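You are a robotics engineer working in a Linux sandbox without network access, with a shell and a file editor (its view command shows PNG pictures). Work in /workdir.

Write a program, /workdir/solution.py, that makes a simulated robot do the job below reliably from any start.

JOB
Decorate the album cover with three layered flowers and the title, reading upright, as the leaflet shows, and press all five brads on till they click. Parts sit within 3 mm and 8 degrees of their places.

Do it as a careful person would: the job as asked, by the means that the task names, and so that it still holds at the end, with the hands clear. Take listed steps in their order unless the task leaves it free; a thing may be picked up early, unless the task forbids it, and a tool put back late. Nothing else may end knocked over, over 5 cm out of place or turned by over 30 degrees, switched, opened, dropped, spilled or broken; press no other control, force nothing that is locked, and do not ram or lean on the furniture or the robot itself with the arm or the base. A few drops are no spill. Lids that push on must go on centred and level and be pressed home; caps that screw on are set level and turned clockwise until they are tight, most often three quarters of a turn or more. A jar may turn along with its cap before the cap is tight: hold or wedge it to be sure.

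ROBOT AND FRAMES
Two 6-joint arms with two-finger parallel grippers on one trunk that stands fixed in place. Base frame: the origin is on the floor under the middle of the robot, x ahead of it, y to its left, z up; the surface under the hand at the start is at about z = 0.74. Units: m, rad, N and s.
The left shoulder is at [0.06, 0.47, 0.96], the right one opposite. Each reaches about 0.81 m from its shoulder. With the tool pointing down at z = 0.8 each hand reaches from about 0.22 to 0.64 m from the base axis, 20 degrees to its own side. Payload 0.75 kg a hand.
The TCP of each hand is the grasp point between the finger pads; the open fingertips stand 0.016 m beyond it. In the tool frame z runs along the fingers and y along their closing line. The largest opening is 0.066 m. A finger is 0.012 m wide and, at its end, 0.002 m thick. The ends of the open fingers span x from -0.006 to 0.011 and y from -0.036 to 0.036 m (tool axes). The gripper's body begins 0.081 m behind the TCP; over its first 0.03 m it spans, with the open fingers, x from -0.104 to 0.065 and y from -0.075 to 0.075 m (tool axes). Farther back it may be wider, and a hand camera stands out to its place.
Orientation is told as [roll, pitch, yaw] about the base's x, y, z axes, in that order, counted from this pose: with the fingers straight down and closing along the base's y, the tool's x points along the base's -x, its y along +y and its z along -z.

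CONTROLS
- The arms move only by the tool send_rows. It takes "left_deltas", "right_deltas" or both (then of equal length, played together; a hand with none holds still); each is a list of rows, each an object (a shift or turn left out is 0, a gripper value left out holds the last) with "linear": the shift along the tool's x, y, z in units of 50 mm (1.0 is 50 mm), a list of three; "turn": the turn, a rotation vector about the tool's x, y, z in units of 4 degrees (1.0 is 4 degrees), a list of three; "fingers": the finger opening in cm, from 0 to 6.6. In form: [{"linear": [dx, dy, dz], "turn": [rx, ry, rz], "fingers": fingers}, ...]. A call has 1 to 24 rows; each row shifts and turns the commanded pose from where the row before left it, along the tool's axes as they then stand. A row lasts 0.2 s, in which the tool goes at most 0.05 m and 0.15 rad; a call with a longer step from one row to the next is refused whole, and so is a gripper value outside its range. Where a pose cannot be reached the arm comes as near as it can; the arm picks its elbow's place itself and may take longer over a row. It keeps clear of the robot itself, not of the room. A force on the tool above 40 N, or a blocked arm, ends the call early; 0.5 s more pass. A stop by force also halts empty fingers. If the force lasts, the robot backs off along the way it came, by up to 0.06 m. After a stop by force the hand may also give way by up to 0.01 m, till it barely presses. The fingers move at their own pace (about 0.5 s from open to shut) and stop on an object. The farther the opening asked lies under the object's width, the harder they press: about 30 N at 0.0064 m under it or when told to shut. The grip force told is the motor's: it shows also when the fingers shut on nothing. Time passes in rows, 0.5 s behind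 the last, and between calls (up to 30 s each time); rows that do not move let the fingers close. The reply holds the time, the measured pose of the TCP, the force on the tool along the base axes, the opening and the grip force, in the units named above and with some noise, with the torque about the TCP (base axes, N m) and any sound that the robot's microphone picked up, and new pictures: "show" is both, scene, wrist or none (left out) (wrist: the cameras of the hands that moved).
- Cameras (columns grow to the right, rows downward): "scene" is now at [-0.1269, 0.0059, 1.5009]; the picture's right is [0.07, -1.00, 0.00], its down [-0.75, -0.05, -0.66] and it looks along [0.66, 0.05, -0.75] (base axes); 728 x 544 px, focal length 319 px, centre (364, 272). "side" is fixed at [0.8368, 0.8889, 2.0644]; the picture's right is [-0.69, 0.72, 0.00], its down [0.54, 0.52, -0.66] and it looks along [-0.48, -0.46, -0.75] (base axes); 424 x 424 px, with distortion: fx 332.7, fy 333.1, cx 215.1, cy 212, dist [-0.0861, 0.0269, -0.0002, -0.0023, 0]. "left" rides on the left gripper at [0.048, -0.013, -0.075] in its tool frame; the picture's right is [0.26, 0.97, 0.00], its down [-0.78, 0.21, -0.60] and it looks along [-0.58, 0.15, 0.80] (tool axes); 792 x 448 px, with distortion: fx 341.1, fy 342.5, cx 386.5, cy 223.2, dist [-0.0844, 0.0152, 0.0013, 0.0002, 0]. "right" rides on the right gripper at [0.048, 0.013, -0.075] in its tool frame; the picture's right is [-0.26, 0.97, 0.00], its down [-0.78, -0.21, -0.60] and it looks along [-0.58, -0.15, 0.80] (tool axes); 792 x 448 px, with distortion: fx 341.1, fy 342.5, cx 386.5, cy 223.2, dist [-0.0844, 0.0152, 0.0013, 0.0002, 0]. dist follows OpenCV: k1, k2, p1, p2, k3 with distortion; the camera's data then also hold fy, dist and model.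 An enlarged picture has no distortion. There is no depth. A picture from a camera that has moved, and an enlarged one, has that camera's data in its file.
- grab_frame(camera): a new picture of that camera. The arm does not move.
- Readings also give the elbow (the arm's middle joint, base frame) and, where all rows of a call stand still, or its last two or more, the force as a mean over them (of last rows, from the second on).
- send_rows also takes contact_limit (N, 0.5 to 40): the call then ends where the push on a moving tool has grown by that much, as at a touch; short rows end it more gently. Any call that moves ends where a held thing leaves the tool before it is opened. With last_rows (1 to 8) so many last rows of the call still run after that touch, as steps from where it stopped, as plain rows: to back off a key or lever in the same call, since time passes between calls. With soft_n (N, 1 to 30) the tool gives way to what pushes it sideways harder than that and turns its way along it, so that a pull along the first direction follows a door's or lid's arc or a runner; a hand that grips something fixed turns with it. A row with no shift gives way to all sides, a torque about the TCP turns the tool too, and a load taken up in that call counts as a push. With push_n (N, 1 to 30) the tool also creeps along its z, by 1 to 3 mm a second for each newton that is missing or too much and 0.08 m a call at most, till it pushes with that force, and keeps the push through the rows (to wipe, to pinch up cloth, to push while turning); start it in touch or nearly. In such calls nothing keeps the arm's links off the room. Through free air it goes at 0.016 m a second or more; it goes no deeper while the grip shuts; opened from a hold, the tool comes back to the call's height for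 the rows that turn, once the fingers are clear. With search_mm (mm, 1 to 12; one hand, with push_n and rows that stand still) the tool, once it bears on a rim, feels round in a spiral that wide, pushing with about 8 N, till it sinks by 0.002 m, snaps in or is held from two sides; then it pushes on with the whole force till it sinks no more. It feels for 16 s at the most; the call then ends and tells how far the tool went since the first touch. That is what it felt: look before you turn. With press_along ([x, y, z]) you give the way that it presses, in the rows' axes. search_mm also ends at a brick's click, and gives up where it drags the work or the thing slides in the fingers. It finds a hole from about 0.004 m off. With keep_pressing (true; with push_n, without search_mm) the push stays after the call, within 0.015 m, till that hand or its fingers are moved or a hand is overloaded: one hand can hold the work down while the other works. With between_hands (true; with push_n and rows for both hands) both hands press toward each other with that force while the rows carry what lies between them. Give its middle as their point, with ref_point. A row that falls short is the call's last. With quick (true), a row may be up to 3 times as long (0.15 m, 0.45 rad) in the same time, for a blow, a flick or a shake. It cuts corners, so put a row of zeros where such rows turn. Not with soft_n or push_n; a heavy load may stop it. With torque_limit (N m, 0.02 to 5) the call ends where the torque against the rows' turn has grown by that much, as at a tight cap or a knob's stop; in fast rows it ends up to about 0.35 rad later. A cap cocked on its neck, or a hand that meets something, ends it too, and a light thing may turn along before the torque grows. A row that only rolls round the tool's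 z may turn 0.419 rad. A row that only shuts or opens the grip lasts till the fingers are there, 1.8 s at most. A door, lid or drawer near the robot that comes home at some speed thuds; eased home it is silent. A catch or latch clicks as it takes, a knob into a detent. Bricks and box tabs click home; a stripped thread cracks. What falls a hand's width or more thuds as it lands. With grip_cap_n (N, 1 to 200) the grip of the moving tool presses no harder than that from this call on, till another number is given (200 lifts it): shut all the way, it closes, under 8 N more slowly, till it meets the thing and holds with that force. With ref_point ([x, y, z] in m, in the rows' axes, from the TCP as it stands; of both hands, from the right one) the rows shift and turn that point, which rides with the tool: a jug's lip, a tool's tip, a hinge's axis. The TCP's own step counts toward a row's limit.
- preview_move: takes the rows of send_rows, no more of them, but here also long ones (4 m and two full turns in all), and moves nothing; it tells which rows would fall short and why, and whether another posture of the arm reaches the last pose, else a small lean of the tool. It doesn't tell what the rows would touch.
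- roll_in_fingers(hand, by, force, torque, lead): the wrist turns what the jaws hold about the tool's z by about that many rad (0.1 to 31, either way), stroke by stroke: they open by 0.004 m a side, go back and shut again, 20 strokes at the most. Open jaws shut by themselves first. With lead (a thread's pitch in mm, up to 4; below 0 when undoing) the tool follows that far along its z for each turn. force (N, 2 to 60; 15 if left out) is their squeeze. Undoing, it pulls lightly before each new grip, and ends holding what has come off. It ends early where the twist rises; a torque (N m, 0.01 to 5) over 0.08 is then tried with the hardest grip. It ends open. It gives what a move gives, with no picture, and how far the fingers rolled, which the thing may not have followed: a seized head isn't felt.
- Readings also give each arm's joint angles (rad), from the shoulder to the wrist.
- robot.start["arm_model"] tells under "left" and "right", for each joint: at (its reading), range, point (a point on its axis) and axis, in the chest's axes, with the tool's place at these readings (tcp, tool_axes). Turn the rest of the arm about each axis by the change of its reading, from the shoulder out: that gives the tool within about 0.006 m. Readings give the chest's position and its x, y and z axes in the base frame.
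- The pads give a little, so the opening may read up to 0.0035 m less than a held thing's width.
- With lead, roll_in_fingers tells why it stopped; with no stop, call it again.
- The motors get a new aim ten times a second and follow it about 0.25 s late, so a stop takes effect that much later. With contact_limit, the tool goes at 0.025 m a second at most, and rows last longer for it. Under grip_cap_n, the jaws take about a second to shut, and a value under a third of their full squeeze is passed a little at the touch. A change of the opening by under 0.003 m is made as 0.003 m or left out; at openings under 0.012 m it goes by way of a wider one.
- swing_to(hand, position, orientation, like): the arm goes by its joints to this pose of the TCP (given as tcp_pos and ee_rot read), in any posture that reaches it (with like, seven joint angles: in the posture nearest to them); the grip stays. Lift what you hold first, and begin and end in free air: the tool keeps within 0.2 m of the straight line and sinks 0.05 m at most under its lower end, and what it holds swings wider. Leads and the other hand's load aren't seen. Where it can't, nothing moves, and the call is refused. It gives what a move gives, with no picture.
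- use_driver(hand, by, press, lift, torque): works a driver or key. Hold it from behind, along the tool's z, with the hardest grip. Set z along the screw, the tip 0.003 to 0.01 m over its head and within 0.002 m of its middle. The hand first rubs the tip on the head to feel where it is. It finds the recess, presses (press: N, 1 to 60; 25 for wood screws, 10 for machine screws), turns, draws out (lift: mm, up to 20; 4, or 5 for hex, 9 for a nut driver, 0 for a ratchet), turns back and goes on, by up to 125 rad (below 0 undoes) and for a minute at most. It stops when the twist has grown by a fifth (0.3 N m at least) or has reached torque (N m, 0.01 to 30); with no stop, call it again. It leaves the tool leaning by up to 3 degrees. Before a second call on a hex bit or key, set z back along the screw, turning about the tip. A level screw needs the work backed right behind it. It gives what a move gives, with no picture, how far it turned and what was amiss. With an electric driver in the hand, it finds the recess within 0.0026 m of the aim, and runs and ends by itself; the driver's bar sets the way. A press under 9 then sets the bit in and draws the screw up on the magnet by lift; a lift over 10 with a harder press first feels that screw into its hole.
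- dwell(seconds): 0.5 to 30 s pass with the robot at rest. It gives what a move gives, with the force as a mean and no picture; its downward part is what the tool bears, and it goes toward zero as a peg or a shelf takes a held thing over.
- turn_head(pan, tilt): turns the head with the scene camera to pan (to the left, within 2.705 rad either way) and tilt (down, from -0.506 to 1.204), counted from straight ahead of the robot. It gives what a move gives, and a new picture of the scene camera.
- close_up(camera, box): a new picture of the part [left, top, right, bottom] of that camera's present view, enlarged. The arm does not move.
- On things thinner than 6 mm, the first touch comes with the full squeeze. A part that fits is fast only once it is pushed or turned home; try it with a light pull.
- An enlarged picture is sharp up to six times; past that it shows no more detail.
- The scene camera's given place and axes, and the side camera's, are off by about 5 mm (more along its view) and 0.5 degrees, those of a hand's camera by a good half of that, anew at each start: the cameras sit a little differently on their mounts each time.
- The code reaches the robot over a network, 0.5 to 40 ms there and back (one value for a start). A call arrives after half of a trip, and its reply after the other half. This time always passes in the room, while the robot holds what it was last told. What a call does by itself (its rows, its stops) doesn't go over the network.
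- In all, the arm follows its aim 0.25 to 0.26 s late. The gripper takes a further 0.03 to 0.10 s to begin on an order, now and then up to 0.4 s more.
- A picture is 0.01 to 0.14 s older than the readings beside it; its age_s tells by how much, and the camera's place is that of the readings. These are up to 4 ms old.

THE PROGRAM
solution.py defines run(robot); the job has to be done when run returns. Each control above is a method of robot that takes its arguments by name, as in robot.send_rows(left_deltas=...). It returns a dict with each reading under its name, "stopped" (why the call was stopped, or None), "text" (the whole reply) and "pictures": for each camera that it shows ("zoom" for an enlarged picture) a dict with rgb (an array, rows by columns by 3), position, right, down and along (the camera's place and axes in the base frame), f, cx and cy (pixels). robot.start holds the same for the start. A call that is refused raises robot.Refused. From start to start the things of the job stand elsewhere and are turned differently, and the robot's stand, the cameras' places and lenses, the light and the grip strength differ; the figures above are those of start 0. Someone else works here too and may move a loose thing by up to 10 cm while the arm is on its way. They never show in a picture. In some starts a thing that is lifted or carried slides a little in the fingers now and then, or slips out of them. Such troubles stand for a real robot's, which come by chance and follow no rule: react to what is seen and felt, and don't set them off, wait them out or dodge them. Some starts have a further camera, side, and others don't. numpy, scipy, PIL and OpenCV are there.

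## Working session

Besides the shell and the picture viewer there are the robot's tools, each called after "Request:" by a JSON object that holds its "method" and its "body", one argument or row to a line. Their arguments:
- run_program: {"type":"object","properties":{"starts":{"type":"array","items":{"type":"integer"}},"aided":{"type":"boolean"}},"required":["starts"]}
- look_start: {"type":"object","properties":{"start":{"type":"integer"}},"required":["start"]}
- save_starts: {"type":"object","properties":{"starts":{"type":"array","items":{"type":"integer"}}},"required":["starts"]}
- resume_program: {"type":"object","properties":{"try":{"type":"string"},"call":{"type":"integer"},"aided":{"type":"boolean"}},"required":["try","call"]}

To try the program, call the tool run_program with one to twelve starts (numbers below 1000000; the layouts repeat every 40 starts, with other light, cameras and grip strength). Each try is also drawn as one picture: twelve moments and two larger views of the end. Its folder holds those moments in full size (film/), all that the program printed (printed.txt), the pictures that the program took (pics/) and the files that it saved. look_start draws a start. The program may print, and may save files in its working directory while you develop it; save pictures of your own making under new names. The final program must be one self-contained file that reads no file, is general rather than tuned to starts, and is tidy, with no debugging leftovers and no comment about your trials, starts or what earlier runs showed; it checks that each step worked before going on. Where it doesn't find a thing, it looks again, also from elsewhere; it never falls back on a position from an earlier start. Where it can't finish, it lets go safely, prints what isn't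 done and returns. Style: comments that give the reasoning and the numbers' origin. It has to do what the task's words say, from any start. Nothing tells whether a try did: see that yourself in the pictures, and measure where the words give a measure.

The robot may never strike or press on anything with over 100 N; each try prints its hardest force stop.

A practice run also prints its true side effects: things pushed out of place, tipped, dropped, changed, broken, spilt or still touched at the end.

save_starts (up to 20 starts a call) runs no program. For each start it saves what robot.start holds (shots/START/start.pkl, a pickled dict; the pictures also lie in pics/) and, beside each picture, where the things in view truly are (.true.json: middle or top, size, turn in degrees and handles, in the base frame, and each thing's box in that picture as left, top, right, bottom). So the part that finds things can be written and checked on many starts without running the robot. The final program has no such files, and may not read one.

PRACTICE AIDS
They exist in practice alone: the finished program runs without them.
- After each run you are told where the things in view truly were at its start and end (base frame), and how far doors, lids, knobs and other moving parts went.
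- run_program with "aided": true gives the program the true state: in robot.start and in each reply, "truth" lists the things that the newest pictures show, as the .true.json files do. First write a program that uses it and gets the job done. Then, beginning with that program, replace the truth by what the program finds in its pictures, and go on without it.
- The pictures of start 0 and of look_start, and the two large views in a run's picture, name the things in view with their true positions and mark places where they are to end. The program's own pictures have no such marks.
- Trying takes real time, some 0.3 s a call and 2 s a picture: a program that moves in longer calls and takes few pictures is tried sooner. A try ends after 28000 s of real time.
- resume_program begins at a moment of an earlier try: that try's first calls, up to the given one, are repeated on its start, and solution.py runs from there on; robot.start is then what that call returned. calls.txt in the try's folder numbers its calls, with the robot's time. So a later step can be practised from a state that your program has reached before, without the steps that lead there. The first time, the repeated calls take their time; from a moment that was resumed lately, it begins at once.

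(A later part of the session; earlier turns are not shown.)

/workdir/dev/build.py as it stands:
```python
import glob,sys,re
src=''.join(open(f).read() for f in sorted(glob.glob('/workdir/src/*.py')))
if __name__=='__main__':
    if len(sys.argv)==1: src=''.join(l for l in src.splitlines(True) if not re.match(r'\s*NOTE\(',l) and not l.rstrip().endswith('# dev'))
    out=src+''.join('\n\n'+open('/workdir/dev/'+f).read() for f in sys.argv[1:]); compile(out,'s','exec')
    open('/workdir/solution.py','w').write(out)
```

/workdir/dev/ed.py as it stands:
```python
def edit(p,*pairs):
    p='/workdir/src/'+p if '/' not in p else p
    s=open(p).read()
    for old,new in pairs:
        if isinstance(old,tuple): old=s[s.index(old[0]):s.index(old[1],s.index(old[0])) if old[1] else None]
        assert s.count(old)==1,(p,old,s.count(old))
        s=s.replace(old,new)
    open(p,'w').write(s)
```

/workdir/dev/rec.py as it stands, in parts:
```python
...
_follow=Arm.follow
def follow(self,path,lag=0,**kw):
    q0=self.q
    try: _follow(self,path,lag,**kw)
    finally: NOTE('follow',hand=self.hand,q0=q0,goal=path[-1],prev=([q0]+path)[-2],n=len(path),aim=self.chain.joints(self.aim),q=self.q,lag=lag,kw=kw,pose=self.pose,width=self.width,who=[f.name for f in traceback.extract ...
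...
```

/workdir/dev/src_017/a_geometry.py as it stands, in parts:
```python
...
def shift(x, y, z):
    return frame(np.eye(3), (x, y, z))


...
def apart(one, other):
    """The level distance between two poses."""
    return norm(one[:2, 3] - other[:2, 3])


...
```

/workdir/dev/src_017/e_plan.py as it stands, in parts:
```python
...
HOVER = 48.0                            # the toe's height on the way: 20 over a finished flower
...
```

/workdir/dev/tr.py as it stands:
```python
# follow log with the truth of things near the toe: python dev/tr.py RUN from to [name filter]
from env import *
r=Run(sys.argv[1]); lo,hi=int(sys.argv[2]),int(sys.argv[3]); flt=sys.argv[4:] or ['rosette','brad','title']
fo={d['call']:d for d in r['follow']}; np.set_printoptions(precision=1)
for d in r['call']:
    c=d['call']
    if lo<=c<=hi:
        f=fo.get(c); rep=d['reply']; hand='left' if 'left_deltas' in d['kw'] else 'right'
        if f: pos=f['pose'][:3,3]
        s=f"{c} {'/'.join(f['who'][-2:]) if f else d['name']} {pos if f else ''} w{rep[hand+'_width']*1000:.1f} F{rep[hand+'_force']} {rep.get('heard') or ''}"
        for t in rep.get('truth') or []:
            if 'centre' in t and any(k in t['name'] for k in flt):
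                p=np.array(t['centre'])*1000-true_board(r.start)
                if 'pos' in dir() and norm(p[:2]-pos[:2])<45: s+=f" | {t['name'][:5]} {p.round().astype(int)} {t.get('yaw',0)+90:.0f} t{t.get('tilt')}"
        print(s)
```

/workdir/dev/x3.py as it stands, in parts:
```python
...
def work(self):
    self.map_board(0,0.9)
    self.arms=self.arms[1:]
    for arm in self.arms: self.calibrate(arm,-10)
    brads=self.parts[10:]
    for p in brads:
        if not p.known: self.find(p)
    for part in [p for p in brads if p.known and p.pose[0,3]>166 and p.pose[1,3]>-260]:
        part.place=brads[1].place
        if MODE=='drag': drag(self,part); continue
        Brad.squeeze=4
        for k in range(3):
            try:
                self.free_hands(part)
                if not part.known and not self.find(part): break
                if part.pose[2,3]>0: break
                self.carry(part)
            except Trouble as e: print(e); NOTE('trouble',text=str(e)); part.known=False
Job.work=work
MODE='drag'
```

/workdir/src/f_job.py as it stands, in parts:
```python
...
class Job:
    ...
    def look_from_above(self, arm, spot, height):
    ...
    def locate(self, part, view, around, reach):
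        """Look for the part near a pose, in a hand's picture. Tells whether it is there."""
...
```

Request:
{"method": "run_program", "body": {
  "starts": [21,28,33,35],
  "aided": true
}}

```text
start 21: the program ran to its end; ended at 194 s after 59 calls; force stops 0; side effects: none; picture: runs/018_start21/film.png
truly, at the start (base frame, m): large paper rosette middle [0.545, 0.245, 0.772], turned -90.0 degrees; large paper rosette middle [0.365, 0.245, 0.772], turned -90.0 degrees; large paper rosette middle [0.455, 0.245, 0.772], turned -90.0 degrees; medium paper rosette middle [0.365, 0.155, 0.772], turned -90.0 degrees; medium paper rosette middle [0.455, 0.155, 0.772], turned -90.0 degrees; medium paper rosette middle [0.545, 0.155, 0.772], turned -90.0 degrees; small paper rosette middle [0.455, -0.27, 0.772], turned -90.0 degrees; small paper rosette middle [0.545, -0.27, 0.772], turned -90.0 degrees; small paper rosette middle [0.365, -0.27, 0.772], turned -90.0 degrees; title plate middle [0.35, -0.02, 0.77], turned -90.0 degrees; copper brad middle [0.386, -0.146, 0.763], turned 154.0 degrees; copper brad middle [0.645, -0.092, 0.745], turned 61.0 degrees; copper brad middle [0.344, -0.347, 0.763], turned -1.0 degrees; copper brad middle [0.338, -0.121, 0.763], turned 107.0 degrees; copper brad middle [0.647, -0.295, 0.745], turned -112.0 degrees; cover project board middle [0.465, -0.02, 0.757], turned -90.0 degrees
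truly, at the end (base frame, m): large paper rosette middle [0.545, 0.245, 0.772], turned -90.0 degrees; large paper rosette middle [0.365, 0.245, 0.772], turned -90.0 degrees; large paper rosette middle [0.455, 0.245, 0.772], turned -90.0 degrees; medium paper rosette middle [0.365, 0.155, 0.772], turned -90.0 degrees; medium paper rosette middle [0.455, 0.155, 0.772], turned -90.0 degrees; medium paper rosette middle [0.545, 0.155, 0.772], turned -90.0 degrees; small paper rosette middle [0.455, -0.27, 0.772], turned -90.0 degrees; small paper rosette middle [0.545, -0.27, 0.772], turned -90.0 degrees; small paper rosette middle [0.365, -0.27, 0.772], turned -90.0 degrees; title plate middle [0.35, -0.02, 0.77], turned -90.0 degrees; copper brad middle [0.386, -0.146, 0.763], turned 154.0 degrees; copper brad middle [0.645, -0.092, 0.745], turned 61.0 degrees; copper brad middle [0.344, -0.347, 0.763], turned -1.0 degrees; copper brad middle [0.338, -0.121, 0.763], turned 107.0 degrees; copper brad middle [0.647, -0.295, 0.745], turned -112.0 degrees; cloth middle [0.674, 0.483, 0.746], its own corners [[0.536, 0.586, 0.743], [0.535, 0.378, 0.745], [0.825, 0.403, 0.741], [0.811, 0.542, 0.741]], 59% lying open
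real 446 cpu 189 {'swing_to': [5, 14], 'turn_head+pic': [1, 3], 'close_up+pic': [24, 23], 'send_rows': [20, 108], 'send_rows+pic': [9, 19]}

start 28: the program ran to its end; ended at 88 s after 31 calls; force stops 0; side effects: cover project is still touched; flower brad3 is still touched; picture: runs/018_start28/film.png
truly, at the start (base frame, m): large paper rosette middle [0.545, 0.295, 0.772], turned -90.0 degrees; large paper rosette middle [0.365, 0.295, 0.772], turned -90.0 degrees; large paper rosette middle [0.455, 0.295, 0.772], turned -90.0 degrees; medium paper rosette middle [0.365, 0.205, 0.772], turned -90.0 degrees; medium paper rosette middle [0.455, 0.205, 0.772], turned -90.0 degrees; medium paper rosette middle [0.545, 0.205, 0.772], turned -90.0 degrees; small paper rosette middle [0.455, -0.22, 0.772], turned -90.0 degrees; small paper rosette middle [0.545, -0.22, 0.772], turned -90.0 degrees; small paper rosette middle [0.365, -0.22, 0.772], turned -90.0 degrees; title plate middle [0.35, 0.03, 0.77], turned -90.0 degrees; copper brad middle [0.606, -0.243, 0.763], turned 96.0 degrees; copper brad middle [0.464, -0.106, 0.763], turned -115.0 degrees; copper brad middle [0.59, -0.117, 0.763], turned 27.0 degrees; copper brad middle [0.532, -0.098, 0.763], turned -142.0 degrees; cover project board middle [0.465, 0.03, 0.757], turned -90.0 degrees; fern album cover middle [0.505, 0.03, 0.769], turned -90.0 degrees
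truly, at the end (base frame, m): large paper rosette middle [0.545, 0.295, 0.772], turned -90.0 degrees; large paper rosette middle [0.365, 0.295, 0.772], turned -90.0 degrees; large paper rosette middle [0.455, 0.295, 0.772], turned -90.0 degrees; medium paper rosette middle [0.365, 0.205, 0.772], turned -90.0 degrees; medium paper rosette middle [0.455, 0.205, 0.772], turned -90.0 degrees; medium paper rosette middle [0.545, 0.205, 0.772], turned -90.0 degrees; small paper rosette middle [0.455, -0.22, 0.772], turned -90.0 degrees; small paper rosette middle [0.545, -0.22, 0.772], turned -90.0 degrees; small paper rosette middle [0.365, -0.22, 0.772], turned -90.0 degrees; title plate middle [0.35, 0.03, 0.77], turned -90.0 degrees; copper brad middle [0.606, -0.243, 0.763], turned 96.0 degrees; copper brad middle [0.464, -0.106, 0.763], turned -115.0 degrees; copper brad middle [0.639, -0.2, 0.745], turned 44.0 degrees; copper brad middle [0.59, -0.117, 0.763], turned 27.0 degrees; copper brad middle [0.532, -0.098, 0.763], turned -142.0 degrees; fern album cover middle [0.505, 0.03, 0.769], turned -90.0 degrees
in work
    if MODE=='drag': drag(self,part); continue
                     ~~~~^^^^^^^^^^^
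  File "solution.py", line 1708, in drag
    arm.follow(list(arm.q+wrapped(path-arm.q)),trim=-5*arm.slopes((0,0,0))[Z]/arm.STIFFNESS)
    ~~~~~~~~~~^^^^^^^^^^^^^^^^^^^^^^^^^^^^^^^^^^^^^^^^^^^^^^^^^^^^^^^^^^^^^^^^^^^^^^^^^^^^^^
  File "solution.py", line 1759, in follow
    try: _follow(self,path,lag,**kw)
         ~~~~~~~^^^^^^^^^^^^^^^^^^^^
TypeError: Arm.follow() got multiple values for argument 'trim'

real 212 cpu 61 {'swing_to': [2, 5], 'turn_head+pic': [1, 3], 'close_up+pic': [6, 6], 'send_rows': [17, 68], 'send_rows+pic': [5, 12]}

start 33: the program ran to its end; ended at 148 s after 43 calls; force stops 0; side effects: flower brad4 is still touched; picture: runs/018_start33/film.png
truly, at the start (base frame, m): large paper rosette middle [0.495, 0.245, 0.772], turned -90.0 degrees; large paper rosette middle [0.315, 0.245, 0.772], turned -90.0 degrees; large paper rosette middle [0.405, 0.245, 0.772], turned -90.0 degrees; medium paper rosette middle [0.315, 0.155, 0.772], turned -90.0 degrees; medium paper rosette middle [0.405, 0.155, 0.772], turned -90.0 degrees; medium paper rosette middle [0.495, 0.155, 0.772], turned -90.0 degrees; small paper rosette middle [0.405, -0.27, 0.772], turned -90.0 degrees; small paper rosette middle [0.495, -0.27, 0.772], turned -90.0 degrees; small paper rosette middle [0.315, -0.27, 0.772], turned -90.0 degrees; title plate middle [0.3, -0.02, 0.77], turned -90.0 degrees; copper brad middle [0.478, -0.246, 0.763], turned -55.0 degrees; copper brad middle [0.279, -0.173, 0.763], turned -173.0 degrees; copper brad middle [0.283, -0.108, 0.763], turned -126.0 degrees; copper brad middle [0.588, -0.149, 0.745], turned 89.0 degrees; copper brad middle [0.543, -0.255, 0.763], turned -141.0 degrees; cover project board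 middle [0.415, -0.02, 0.757], turned -90.0 degrees
truly, at the end (base frame, m): large paper rosette middle [0.495, 0.245, 0.772], turned -90.0 degrees; large paper rosette middle [0.315, 0.245, 0.772], turned -90.0 degrees; large paper rosette middle [0.405, 0.245, 0.772], turned -90.0 degrees; medium paper rosette middle [0.315, 0.155, 0.772], turned -90.0 degrees; medium paper rosette middle [0.405, 0.155, 0.772], turned -90.0 degrees; medium paper rosette middle [0.495, 0.155, 0.772], turned -90.0 degrees; small paper rosette middle [0.405, -0.27, 0.772], turned -90.0 degrees; small paper rosette middle [0.495, -0.27, 0.772], turned -90.0 degrees; small paper rosette middle [0.315, -0.27, 0.772], turned -90.0 degrees; title plate middle [0.3, -0.02, 0.77], turned -90.0 degrees; copper brad middle [0.478, -0.246, 0.763], turned -55.0 degrees; copper brad middle [0.589, -0.149, 0.745], turned 89.0 degrees; copper brad middle [0.543, -0.255, 0.763], turned -141.0 degrees; flower cover leaflet middle [0.739, -0.055, 0.873], turned -82.0 degrees; fern album cover middle [0.455, -0.02, 0.769], turned -90.0 degrees; cover project board middle [0.415, -0.02, 0.757], turned -90.0 degrees
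in work
    if MODE=='drag': drag(self,part); continue
                     ~~~~^^^^^^^^^^^
  File "solution.py", line 1708, in drag
    arm.follow(list(arm.q+wrapped(path-arm.q)),trim=-5*arm.slopes((0,0,0))[Z]/arm.STIFFNESS)
    ~~~~~~~~~~^^^^^^^^^^^^^^^^^^^^^^^^^^^^^^^^^^^^^^^^^^^^^^^^^^^^^^^^^^^^^^^^^^^^^^^^^^^^^^
  File "solution.py", line 1759, in follow
    try: _follow(self,path,lag,**kw)
         ~~~~~~~^^^^^^^^^^^^^^^^^^^^
TypeError: Arm.follow() got multiple values for argument 'trim'

real 341 cpu 126 {'swing_to': [3, 9], 'turn_head+pic': [1, 2], 'close_up+pic': [12, 12], 'send_rows': [21, 96], 'send_rows+pic': [6, 13]}

start 35: the program ran to its end; ended at 132 s after 44 calls; force stops 0; side effects: flower brad2 is still touched; picture: runs/018_start35/film.png
truly, at the start (base frame, m): large paper rosette middle [0.545, 0.245, 0.772], turned -90.0 degrees; large paper rosette middle [0.365, 0.245, 0.772], turned -90.0 degrees; large paper rosette middle [0.455, 0.245, 0.772], turned -90.0 degrees; medium paper rosette middle [0.365, 0.155, 0.772], turned -90.0 degrees; medium paper rosette middle [0.455, 0.155, 0.772], turned -90.0 degrees; medium paper rosette middle [0.545, 0.155, 0.772], turned -90.0 degrees; small paper rosette middle [0.455, -0.27, 0.772], turned -90.0 degrees; small paper rosette middle [0.545, -0.27, 0.772], turned -90.0 degrees; small paper rosette middle [0.365, -0.27, 0.772], turned -90.0 degrees; title plate middle [0.35, -0.02, 0.77], turned -90.0 degrees; copper brad middle [0.318, -0.243, 0.763], turned 129.0 degrees; copper brad middle [0.646, -0.121, 0.745], turned -132.0 degrees; copper brad middle [0.38, -0.235, 0.763], turned 0.0 degrees; copper brad middle [0.337, -0.168, 0.763], turned 150.0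 degrees; copper brad middle [0.304, -0.131, 0.763], turned 129.0 degrees; cover project board middle [0.465, -0.02, 0.757], turned -90.0 degrees
truly, at the end (base frame, m): large paper rosette middle [0.545, 0.245, 0.772], turned -90.0 degrees; large paper rosette middle [0.365, 0.245, 0.772], turned -90.0 degrees; large paper rosette middle [0.455, 0.245, 0.772], turned -90.0 degrees; medium paper rosette middle [0.365, 0.155, 0.772], turned -90.0 degrees; medium paper rosette middle [0.455, 0.155, 0.772], turned -90.0 degrees; medium paper rosette middle [0.545, 0.155, 0.772], turned -90.0 degrees; small paper rosette middle [0.455, -0.27, 0.772], turned -90.0 degrees; small paper rosette middle [0.545, -0.27, 0.772], turned -90.0 degrees; small paper rosette middle [0.365, -0.27, 0.772], turned -90.0 degrees; title plate middle [0.35, -0.02, 0.77], turned -90.0 degrees; copper brad middle [0.318, -0.243, 0.763], turned 129.0 degrees; copper brad middle [0.646, -0.121, 0.745], turned -132.0 degrees; copper brad middle [0.38, -0.235, 0.763], turned 0.0 degrees; fern album cover middle [0.505, -0.02, 0.769], turned -90.0 degrees; flower cover leaflet middle [0.783, -0.024, 0.873], turned -87.0 degrees; cover project board middle [0.465, -0.02, 0.757], turned -90.0 degrees
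in work
    if MODE=='drag': drag(self,part); continue
                     ~~~~^^^^^^^^^^^
  File "solution.py", line 1708, in drag
    arm.follow(list(arm.q+wrapped(path-arm.q)),trim=-5*arm.slopes((0,0,0))[Z]/arm.STIFFNESS)
    ~~~~~~~~~~^^^^^^^^^^^^^^^^^^^^^^^^^^^^^^^^^^^^^^^^^^^^^^^^^^^^^^^^^^^^^^^^^^^^^^^^^^^^^^
  File "solution.py", line 1759, in follow
    try: _follow(self,path,lag,**kw)
         ~~~~~~~^^^^^^^^^^^^^^^^^^^^
TypeError: Arm.follow() got multiple values for argument 'trim'

real 340 cpu 138 {'swing_to': [3, 8], 'turn_head+pic': [1, 3], 'close_up+pic': [12, 11], 'send_rows': [22, 83], 'send_rows+pic': [6, 13]}
```

```bash
cd /workdir; sed -i 's/def follow(self,path,lag=0,\*\*kw):/def follow(self,path,trim=0,**kw):\n    lag=trim/' dev/rec.py; python - <<'E'
import sys; sys.path.insert(0,'dev')
from ed import edit
edit('/workdir/dev/x3.py',(('    for p in brads:\n','        part.place=brads'),'''    e=[np.array(t['centre'])*1000 for t in TRUE[int(self.board[0,3]>440),int(self.board[1,3]>5)]]
    for part in brads[:1]:
        for q in e:
            part.pose=shift(*q)
            for b in brads[1:]: b.known=b.known and apart(b.pose,part.pose)>15
            if self.locate(part,self.look_from_above(arm,q[:2],HOVER),part.pose,12): break
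'''),("MODE='drag'","MODE='drag'\nC=lambda *p:[{'centre':np.array(q)/1000} for q in p]\nTRUE={(1,0):C((180,-72,-13),(181,-101,-13)),(1,1):C((174,-230,-13)),(0,0):C((173,-129,-13),(178,-56,-13))}"))
E
python dev/build.py x3.py rec.py
```

```text
(no output)
```

Request:
{"method": "run_program", "body": {
  "starts": [21,28,33],
  "aided": true
}}

```text
start 21: the program ran to its end; ended at 96 s after 46 calls; force stops 0; side effects: none; picture: runs/019_start21/film.png
truly, at the start (base frame, m): large paper rosette middle [0.545, 0.245, 0.772], turned -90.0 degrees; large paper rosette middle [0.365, 0.245, 0.772], turned -90.0 degrees; large paper rosette middle [0.455, 0.245, 0.772], turned -90.0 degrees; medium paper rosette middle [0.365, 0.155, 0.772], turned -90.0 degrees; medium paper rosette middle [0.455, 0.155, 0.772], turned -90.0 degrees; medium paper rosette middle [0.545, 0.155, 0.772], turned -90.0 degrees; small paper rosette middle [0.455, -0.27, 0.772], turned -90.0 degrees; small paper rosette middle [0.545, -0.27, 0.772], turned -90.0 degrees; small paper rosette middle [0.365, -0.27, 0.772], turned -90.0 degrees; title plate middle [0.35, -0.02, 0.77], turned -90.0 degrees; copper brad middle [0.386, -0.146, 0.763], turned 154.0 degrees; copper brad middle [0.645, -0.092, 0.745], turned 61.0 degrees; copper brad middle [0.344, -0.347, 0.763], turned -1.0 degrees; copper brad middle [0.338, -0.121, 0.763], turned 107.0 degrees; copper brad middle [0.647, -0.295, 0.745], turned -112.0 degrees; cover project board middle [0.465, -0.02, 0.757], turned -90.0 degrees
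truly, at the end (base frame, m): large paper rosette middle [0.545, 0.245, 0.772], turned -90.0 degrees; large paper rosette middle [0.365, 0.245, 0.772], turned -90.0 degrees; large paper rosette middle [0.455, 0.245, 0.772], turned -90.0 degrees; medium paper rosette middle [0.365, 0.155, 0.772], turned -90.0 degrees; medium paper rosette middle [0.455, 0.155, 0.772], turned -90.0 degrees; medium paper rosette middle [0.545, 0.155, 0.772], turned -90.0 degrees; small paper rosette middle [0.455, -0.27, 0.772], turned -90.0 degrees; small paper rosette middle [0.545, -0.27, 0.772], turned -90.0 degrees; small paper rosette middle [0.365, -0.27, 0.772], turned -90.0 degrees; title plate middle [0.35, -0.02, 0.77], turned -90.0 degrees; copper brad middle [0.386, -0.146, 0.763], turned 154.0 degrees; copper brad middle [0.662, -0.12, 0.747], turned 30.0 degrees; copper brad middle [0.344, -0.347, 0.763], turned -1.0 degrees; copper brad middle [0.338, -0.121, 0.763], turned 107.0 degrees; copper brad middle [0.647, -0.295, 0.745], turned -112.0 degrees; cloth middle [0.674, 0.483, 0.746], its own corners [[0.536, 0.586, 0.743], [0.535, 0.378, 0.745], [0.825, 0.403, 0.741], [0.811, 0.542, 0.741]], 59% lying open
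real 210 cpu 65 {'swing_to': [3, 10], 'turn_head+pic': [1, 3], 'close_up+pic': [12, 11], 'send_rows': [24, 72], 'send_rows+pic': [6, 14]}

start 28: the program ran to its end; ended at 111 s after 51 calls; force stops 0; side effects: none; picture: runs/019_start28/film.png
truly, at the start (base frame, m): large paper rosette middle [0.545, 0.295, 0.772], turned -90.0 degrees; large paper rosette middle [0.365, 0.295, 0.772], turned -90.0 degrees; large paper rosette middle [0.455, 0.295, 0.772], turned -90.0 degrees; medium paper rosette middle [0.365, 0.205, 0.772], turned -90.0 degrees; medium paper rosette middle [0.455, 0.205, 0.772], turned -90.0 degrees; medium paper rosette middle [0.545, 0.205, 0.772], turned -90.0 degrees; small paper rosette middle [0.455, -0.22, 0.772], turned -90.0 degrees; small paper rosette middle [0.545, -0.22, 0.772], turned -90.0 degrees; small paper rosette middle [0.365, -0.22, 0.772], turned -90.0 degrees; title plate middle [0.35, 0.03, 0.77], turned -90.0 degrees; copper brad middle [0.606, -0.243, 0.763], turned 96.0 degrees; copper brad middle [0.464, -0.106, 0.763], turned -115.0 degrees; copper brad middle [0.59, -0.117, 0.763], turned 27.0 degrees; copper brad middle [0.532, -0.098, 0.763], turned -142.0 degrees; cover project board middle [0.465, 0.03, 0.757], turned -90.0 degrees; fern album cover middle [0.505, 0.03, 0.769], turned -90.0 degrees
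truly, at the end (base frame, m): large paper rosette middle [0.545, 0.295, 0.772], turned -90.0 degrees; large paper rosette middle [0.365, 0.295, 0.772], turned -90.0 degrees; large paper rosette middle [0.455, 0.295, 0.772], turned -90.0 degrees; medium paper rosette middle [0.365, 0.205, 0.772], turned -90.0 degrees; medium paper rosette middle [0.455, 0.205, 0.772], turned -90.0 degrees; medium paper rosette middle [0.545, 0.205, 0.772], turned -90.0 degrees; small paper rosette middle [0.455, -0.22, 0.772], turned -90.0 degrees; small paper rosette middle [0.545, -0.22, 0.772], turned -90.0 degrees; small paper rosette middle [0.365, -0.22, 0.772], turned -90.0 degrees; title plate middle [0.35, 0.03, 0.77], turned -90.0 degrees; copper brad middle [0.606, -0.243, 0.763], turned 96.0 degrees; copper brad middle [0.464, -0.106, 0.763], turned -115.0 degrees; copper brad middle [0.652, -0.222, 0.745], turned 44.0 degrees; copper brad middle [0.59, -0.117, 0.763], turned 27.0 degrees; copper brad middle [0.532, -0.098, 0.763], turned -142.0 degrees; cloth middle [0.674, 0.533, 0.746], its own corners [[0.536, 0.635, 0.743], [0.535, 0.428, 0.745], [0.825, 0.453, 0.741], [0.812, 0.591, 0.741]], 59% lying open
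real 227 cpu 61 {'swing_to': [3, 8], 'turn_head+pic': [1, 2], 'close_up+pic': [12, 10], 'send_rows': [29, 98], 'send_rows+pic': [6, 14]}

start 33: the program ran to its end; ended at 106 s after 50 calls; force stops 0; side effects: none; picture: runs/019_start33/film.png
truly, at the start (base frame, m): large paper rosette middle [0.495, 0.245, 0.772], turned -90.0 degrees; large paper rosette middle [0.315, 0.245, 0.772], turned -90.0 degrees; large paper rosette middle [0.405, 0.245, 0.772], turned -90.0 degrees; medium paper rosette middle [0.315, 0.155, 0.772], turned -90.0 degrees; medium paper rosette middle [0.405, 0.155, 0.772], turned -90.0 degrees; medium paper rosette middle [0.495, 0.155, 0.772], turned -90.0 degrees; small paper rosette middle [0.405, -0.27, 0.772], turned -90.0 degrees; small paper rosette middle [0.495, -0.27, 0.772], turned -90.0 degrees; small paper rosette middle [0.315, -0.27, 0.772], turned -90.0 degrees; title plate middle [0.3, -0.02, 0.77], turned -90.0 degrees; copper brad middle [0.478, -0.246, 0.763], turned -55.0 degrees; copper brad middle [0.279, -0.173, 0.763], turned -173.0 degrees; copper brad middle [0.283, -0.108, 0.763], turned -126.0 degrees; copper brad middle [0.588, -0.149, 0.745], turned 89.0 degrees; copper brad middle [0.543, -0.255, 0.763], turned -141.0 degrees; cover project board middle [0.415, -0.02, 0.757], turned -90.0 degrees
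truly, at the end (base frame, m): large paper rosette middle [0.495, 0.245, 0.772], turned -90.0 degrees; large paper rosette middle [0.315, 0.245, 0.772], turned -90.0 degrees; large paper rosette middle [0.405, 0.245, 0.772], turned -90.0 degrees; medium paper rosette middle [0.315, 0.155, 0.772], turned -90.0 degrees; medium paper rosette middle [0.405, 0.155, 0.772], turned -90.0 degrees; medium paper rosette middle [0.495, 0.155, 0.772], turned -90.0 degrees; small paper rosette middle [0.405, -0.27, 0.772], turned -90.0 degrees; small paper rosette middle [0.495, -0.27, 0.772], turned -90.0 degrees; small paper rosette middle [0.315, -0.27, 0.772], turned -90.0 degrees; title plate middle [0.3, -0.02, 0.77], turned -90.0 degrees; copper brad middle [0.478, -0.246, 0.763], turned -55.0 degrees; copper brad middle [0.596, -0.169, 0.745], turned 90.0 degrees; copper brad middle [0.543, -0.255, 0.763], turned -141.0 degrees; cloth middle [0.624, 0.483, 0.746], its own corners [[0.486, 0.585, 0.743], [0.485, 0.378, 0.745], [0.775, 0.403, 0.741], [0.762, 0.541, 0.741]], 59% lying open
real 209 cpu 62 {'swing_to': [3, 9], 'turn_head+pic': [1, 3], 'close_up+pic': [12, 11], 'send_rows': [28, 79], 'send_rows+pic': [6, 14]}
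```

```bash
cd /workdir; for s in 21 28 33; do python dev/tl.py 019_start$s | grep "MOVE"; python dev/tr.py 019_start$s 24 44 brad | grep "drag\|lift" | cut -c1-130; done
```

```text
23 MOVE drag 9.3 right [180.4 -71.5  -8. ] (45, 34) [180.4 -71.5  -8. ] (45, 34)
24 drag/travel [181.8 -70.5  51.1] w29.9 F[-9.5, -4.8, 0.0]  | coppe [180 -72 -13] 151 t0
26 drag/line [182.1 -69.8   3.4] w0.0 F[-4.9, -2.1, 2.8]  | coppe [180 -72 -13] 151 t0
27 drag/settle [181.  -71.1  -1.5] w0.0 F[6.6, 3.5, -0.1]  | coppe [180 -72 -13] 151 t0
28 drag/settle [181.2 -71.2  -3.3] w0.0 F[6.7, 3.6, -1.5]  | coppe [180 -72 -13] 151 t0
29 drag/sink [180.8 -71.8  -6.6] w0.0 F[-8.8, -4.7, 4.6]  | coppe [180 -72 -13] 151 t0
30 drag/press [180.7 -71.9  -6.9] w0.0 F[5.0, 2.3, 9.9]  | coppe [180 -72 -13] 151 t0
31 work/drag [181.2 -72.1  -6.7] w0.0 F[-8.4, -1.5, 6.1]  | coppe [180 -72 -13] 151 t0
32 work/drag [183.9 -84.   -6.6] w0.0 F[6.7, 5.7, 2.0]  | coppe [183 -83 -13] 151 t0
33 work/drag [188.5 -87.4  -6.6] w0.0 F[-11.6, -2.5, 7.1]  | coppe [187 -86 -13] 152 t1
34 work/drag [ 194.3 -105.9   -8.7] w0.0 F[8.3, 3.7, -1.2]  | coppe [192 -98  -9] 139 t53
35 lift/sink [ 197.  -104.9   -0.1] w0.0 F[-2.4, -1.4, -1.8]  | coppe [ 197 -100  -11] 120 t90
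36 lift/line [ 199.  -103.2   53.1] w0.0 F[-1.9, -0.7, -2.7]  | coppe [ 197 -100  -11] 120 t90
24 MOVE drag 6.9 right [ 172.9 -229.9   -8. ] (10, 24) [ 172.9 -229.9   -8. ] (10, 24)
27 drag/travel [ 171.7 -229.9   47.4] w30.0 F[-1.0, -0.2, 1.7]  | coppe [ 173 -230  -13] 134 t0
29 drag/line [ 171.  -231.    -3.1] w0.0 F[-5.2, -3.2, 1.2]  | coppe [ 173 -230  -13] 134 t0
30 drag/settle [ 173.8 -229.7   -2.6] w0.0 F[4.0, 1.8, 0.1]  | coppe [ 173 -230  -13] 134 t0
31 drag/settle [ 174.4 -230.7   -4. ] w0.0 F[-0.2, 0.2, -0.9]  | coppe [ 173 -230  -13] 134 t0
32 drag/settle [ 174.8 -228.2   -2.5] w0.0 F[-5.0, -2.1, -0.7]  | coppe [ 173 -230  -13] 134 t0
33 drag/settle [ 174.3 -228.7   -3.7] w0.0 F[2.5, 2.6, -0.8]  | coppe [ 173 -230  -13] 134 t0
34 drag/sink [ 173.4 -228.8   -6.9] w0.0 F[-8.6, -3.9, 5.6]  | coppe [ 173 -230  -13] 134 t0
35 drag/press [ 173.2 -229.2   -6.8] w0.0 F[0.7, 0.3, 6.7]  | coppe [ 173 -230  -13] 134 t0
36 work/drag [ 173.3 -229.    -6.9] w0.0 F[-3.3, 3.2, 11.1]  | coppe [ 173 -230  -13] 134 t0
37 work/drag [ 181.7 -241.9   -6.9] w0.0 F[-3.1, 1.0, 8.8]  | coppe [ 181 -241  -13] 133 t0
38 work/drag [ 181.8 -250.9   -7. ] w0.0 F[5.8, 4.9, -1.3]  | coppe [ 181 -248  -13] 133 t1
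39 work/drag [ 188.4 -255.7   -6.9] w0.0 F[-9.2, -1.6, 7.3]  | coppe [ 187 -252  -12] 134 t4
40 lift/sink [ 190.3 -255.5   -1.2] w0.0 F[-0.7, 0.1, -2.5]  | coppe [ 187 -252  -13] 134 t0
41 lift/line [ 192.9 -254.3   52.3] w0.0 F[0.3, 0.1, -2.3]  | coppe [ 187 -252  -13] 134 t0
23 MOVE drag 4.7 right [ 172.9 -128.7   -8. ] (5, 16) [ 172.9 -128.7   -8. ] (5, 16)
26 drag/travel [ 175.6 -128.2   52. ] w30.0 F[-6.9, -5.6, 1.2]  | coppe [ 173 -129  -13] 179 t0
28 drag/line [ 171.2 -129.3   -2. ] w0.0 F[-1.5, -2.0, 1.8]  | coppe [ 173 -129  -13] 179 t0
29 drag/settle [ 174.4 -128.9   -3. ] w0.0 F[4.5, 4.2, -0.7]  | coppe [ 173 -129  -13] 179 t0
30 drag/settle [ 176.3 -127.4   -0.8] w0.0 F[-4.2, -3.1, -0.4]  | coppe [ 173 -129  -13] 179 t0
31 drag/settle [ 172.3 -129.    -6.3] w0.0 F[2.4, 1.6, -0.6]  | coppe [ 173 -129  -13] 179 t0
32 drag/settle [ 173.7 -128.1   -6. ] w0.0 F[4.9, 3.1, -0.2]  | coppe [ 173 -129  -13] 179 t0
33 drag/sink [ 173.9 -127.7   -7.1] w0.0 F[-7.6, -5.4, 4.7]  | coppe [ 173 -129  -13] 179 t0
34 drag/press [ 173.9 -127.8   -7.3] w0.0 F[1.5, 1.7, 9.9]  | coppe [ 173 -129  -13] 179 t0
35 work/drag [ 174.1 -134.5   -6.9] w0.0 F[6.2, 5.7, 1.7]  | coppe [ 173 -134  -13] 179 t0
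36 work/drag [ 178.5 -143.1   -7. ] w0.0 F[5.1, 5.2, 0.8]  | coppe [ 177 -141  -13] 179 t0
37 work/drag [ 182.  -151.5   -6.8] w0.0 F[7.1, 6.6, 1.5]  | coppe [ 180 -148  -12] 179 t8
38 work/drag [ 187.9 -162.7  -14.7] w0.0 F[-6.4, -3.9, 2.2]  | coppe [ 181 -149  -13] 180 t0
39 lift/sink [ 190.7 -161.5   -6.3] w0.0 F[-0.3, -0.6, -2.7]  | coppe [ 181 -149  -13] 180 t0
40 lift/line [ 193.3 -159.7   53.5] w0.0 F[1.1, -0.2, -3.3]  | coppe [ 181 -149  -13] 180 t0Traceback (most recent call last):
  File "/workdir/dev/tr.py", line 10, in <module>
    s=f"{c} {'/'.join(f['who'][-2:]) if f else d['name']} {pos if f else ''} w{rep[hand+'_width']*1000:.1f} F{rep[hand+'_force']} {rep.get('heard') or ''}"
                                                                               ~~~^^^^^^^^^^^^^^^
KeyError: 'right_width'
```

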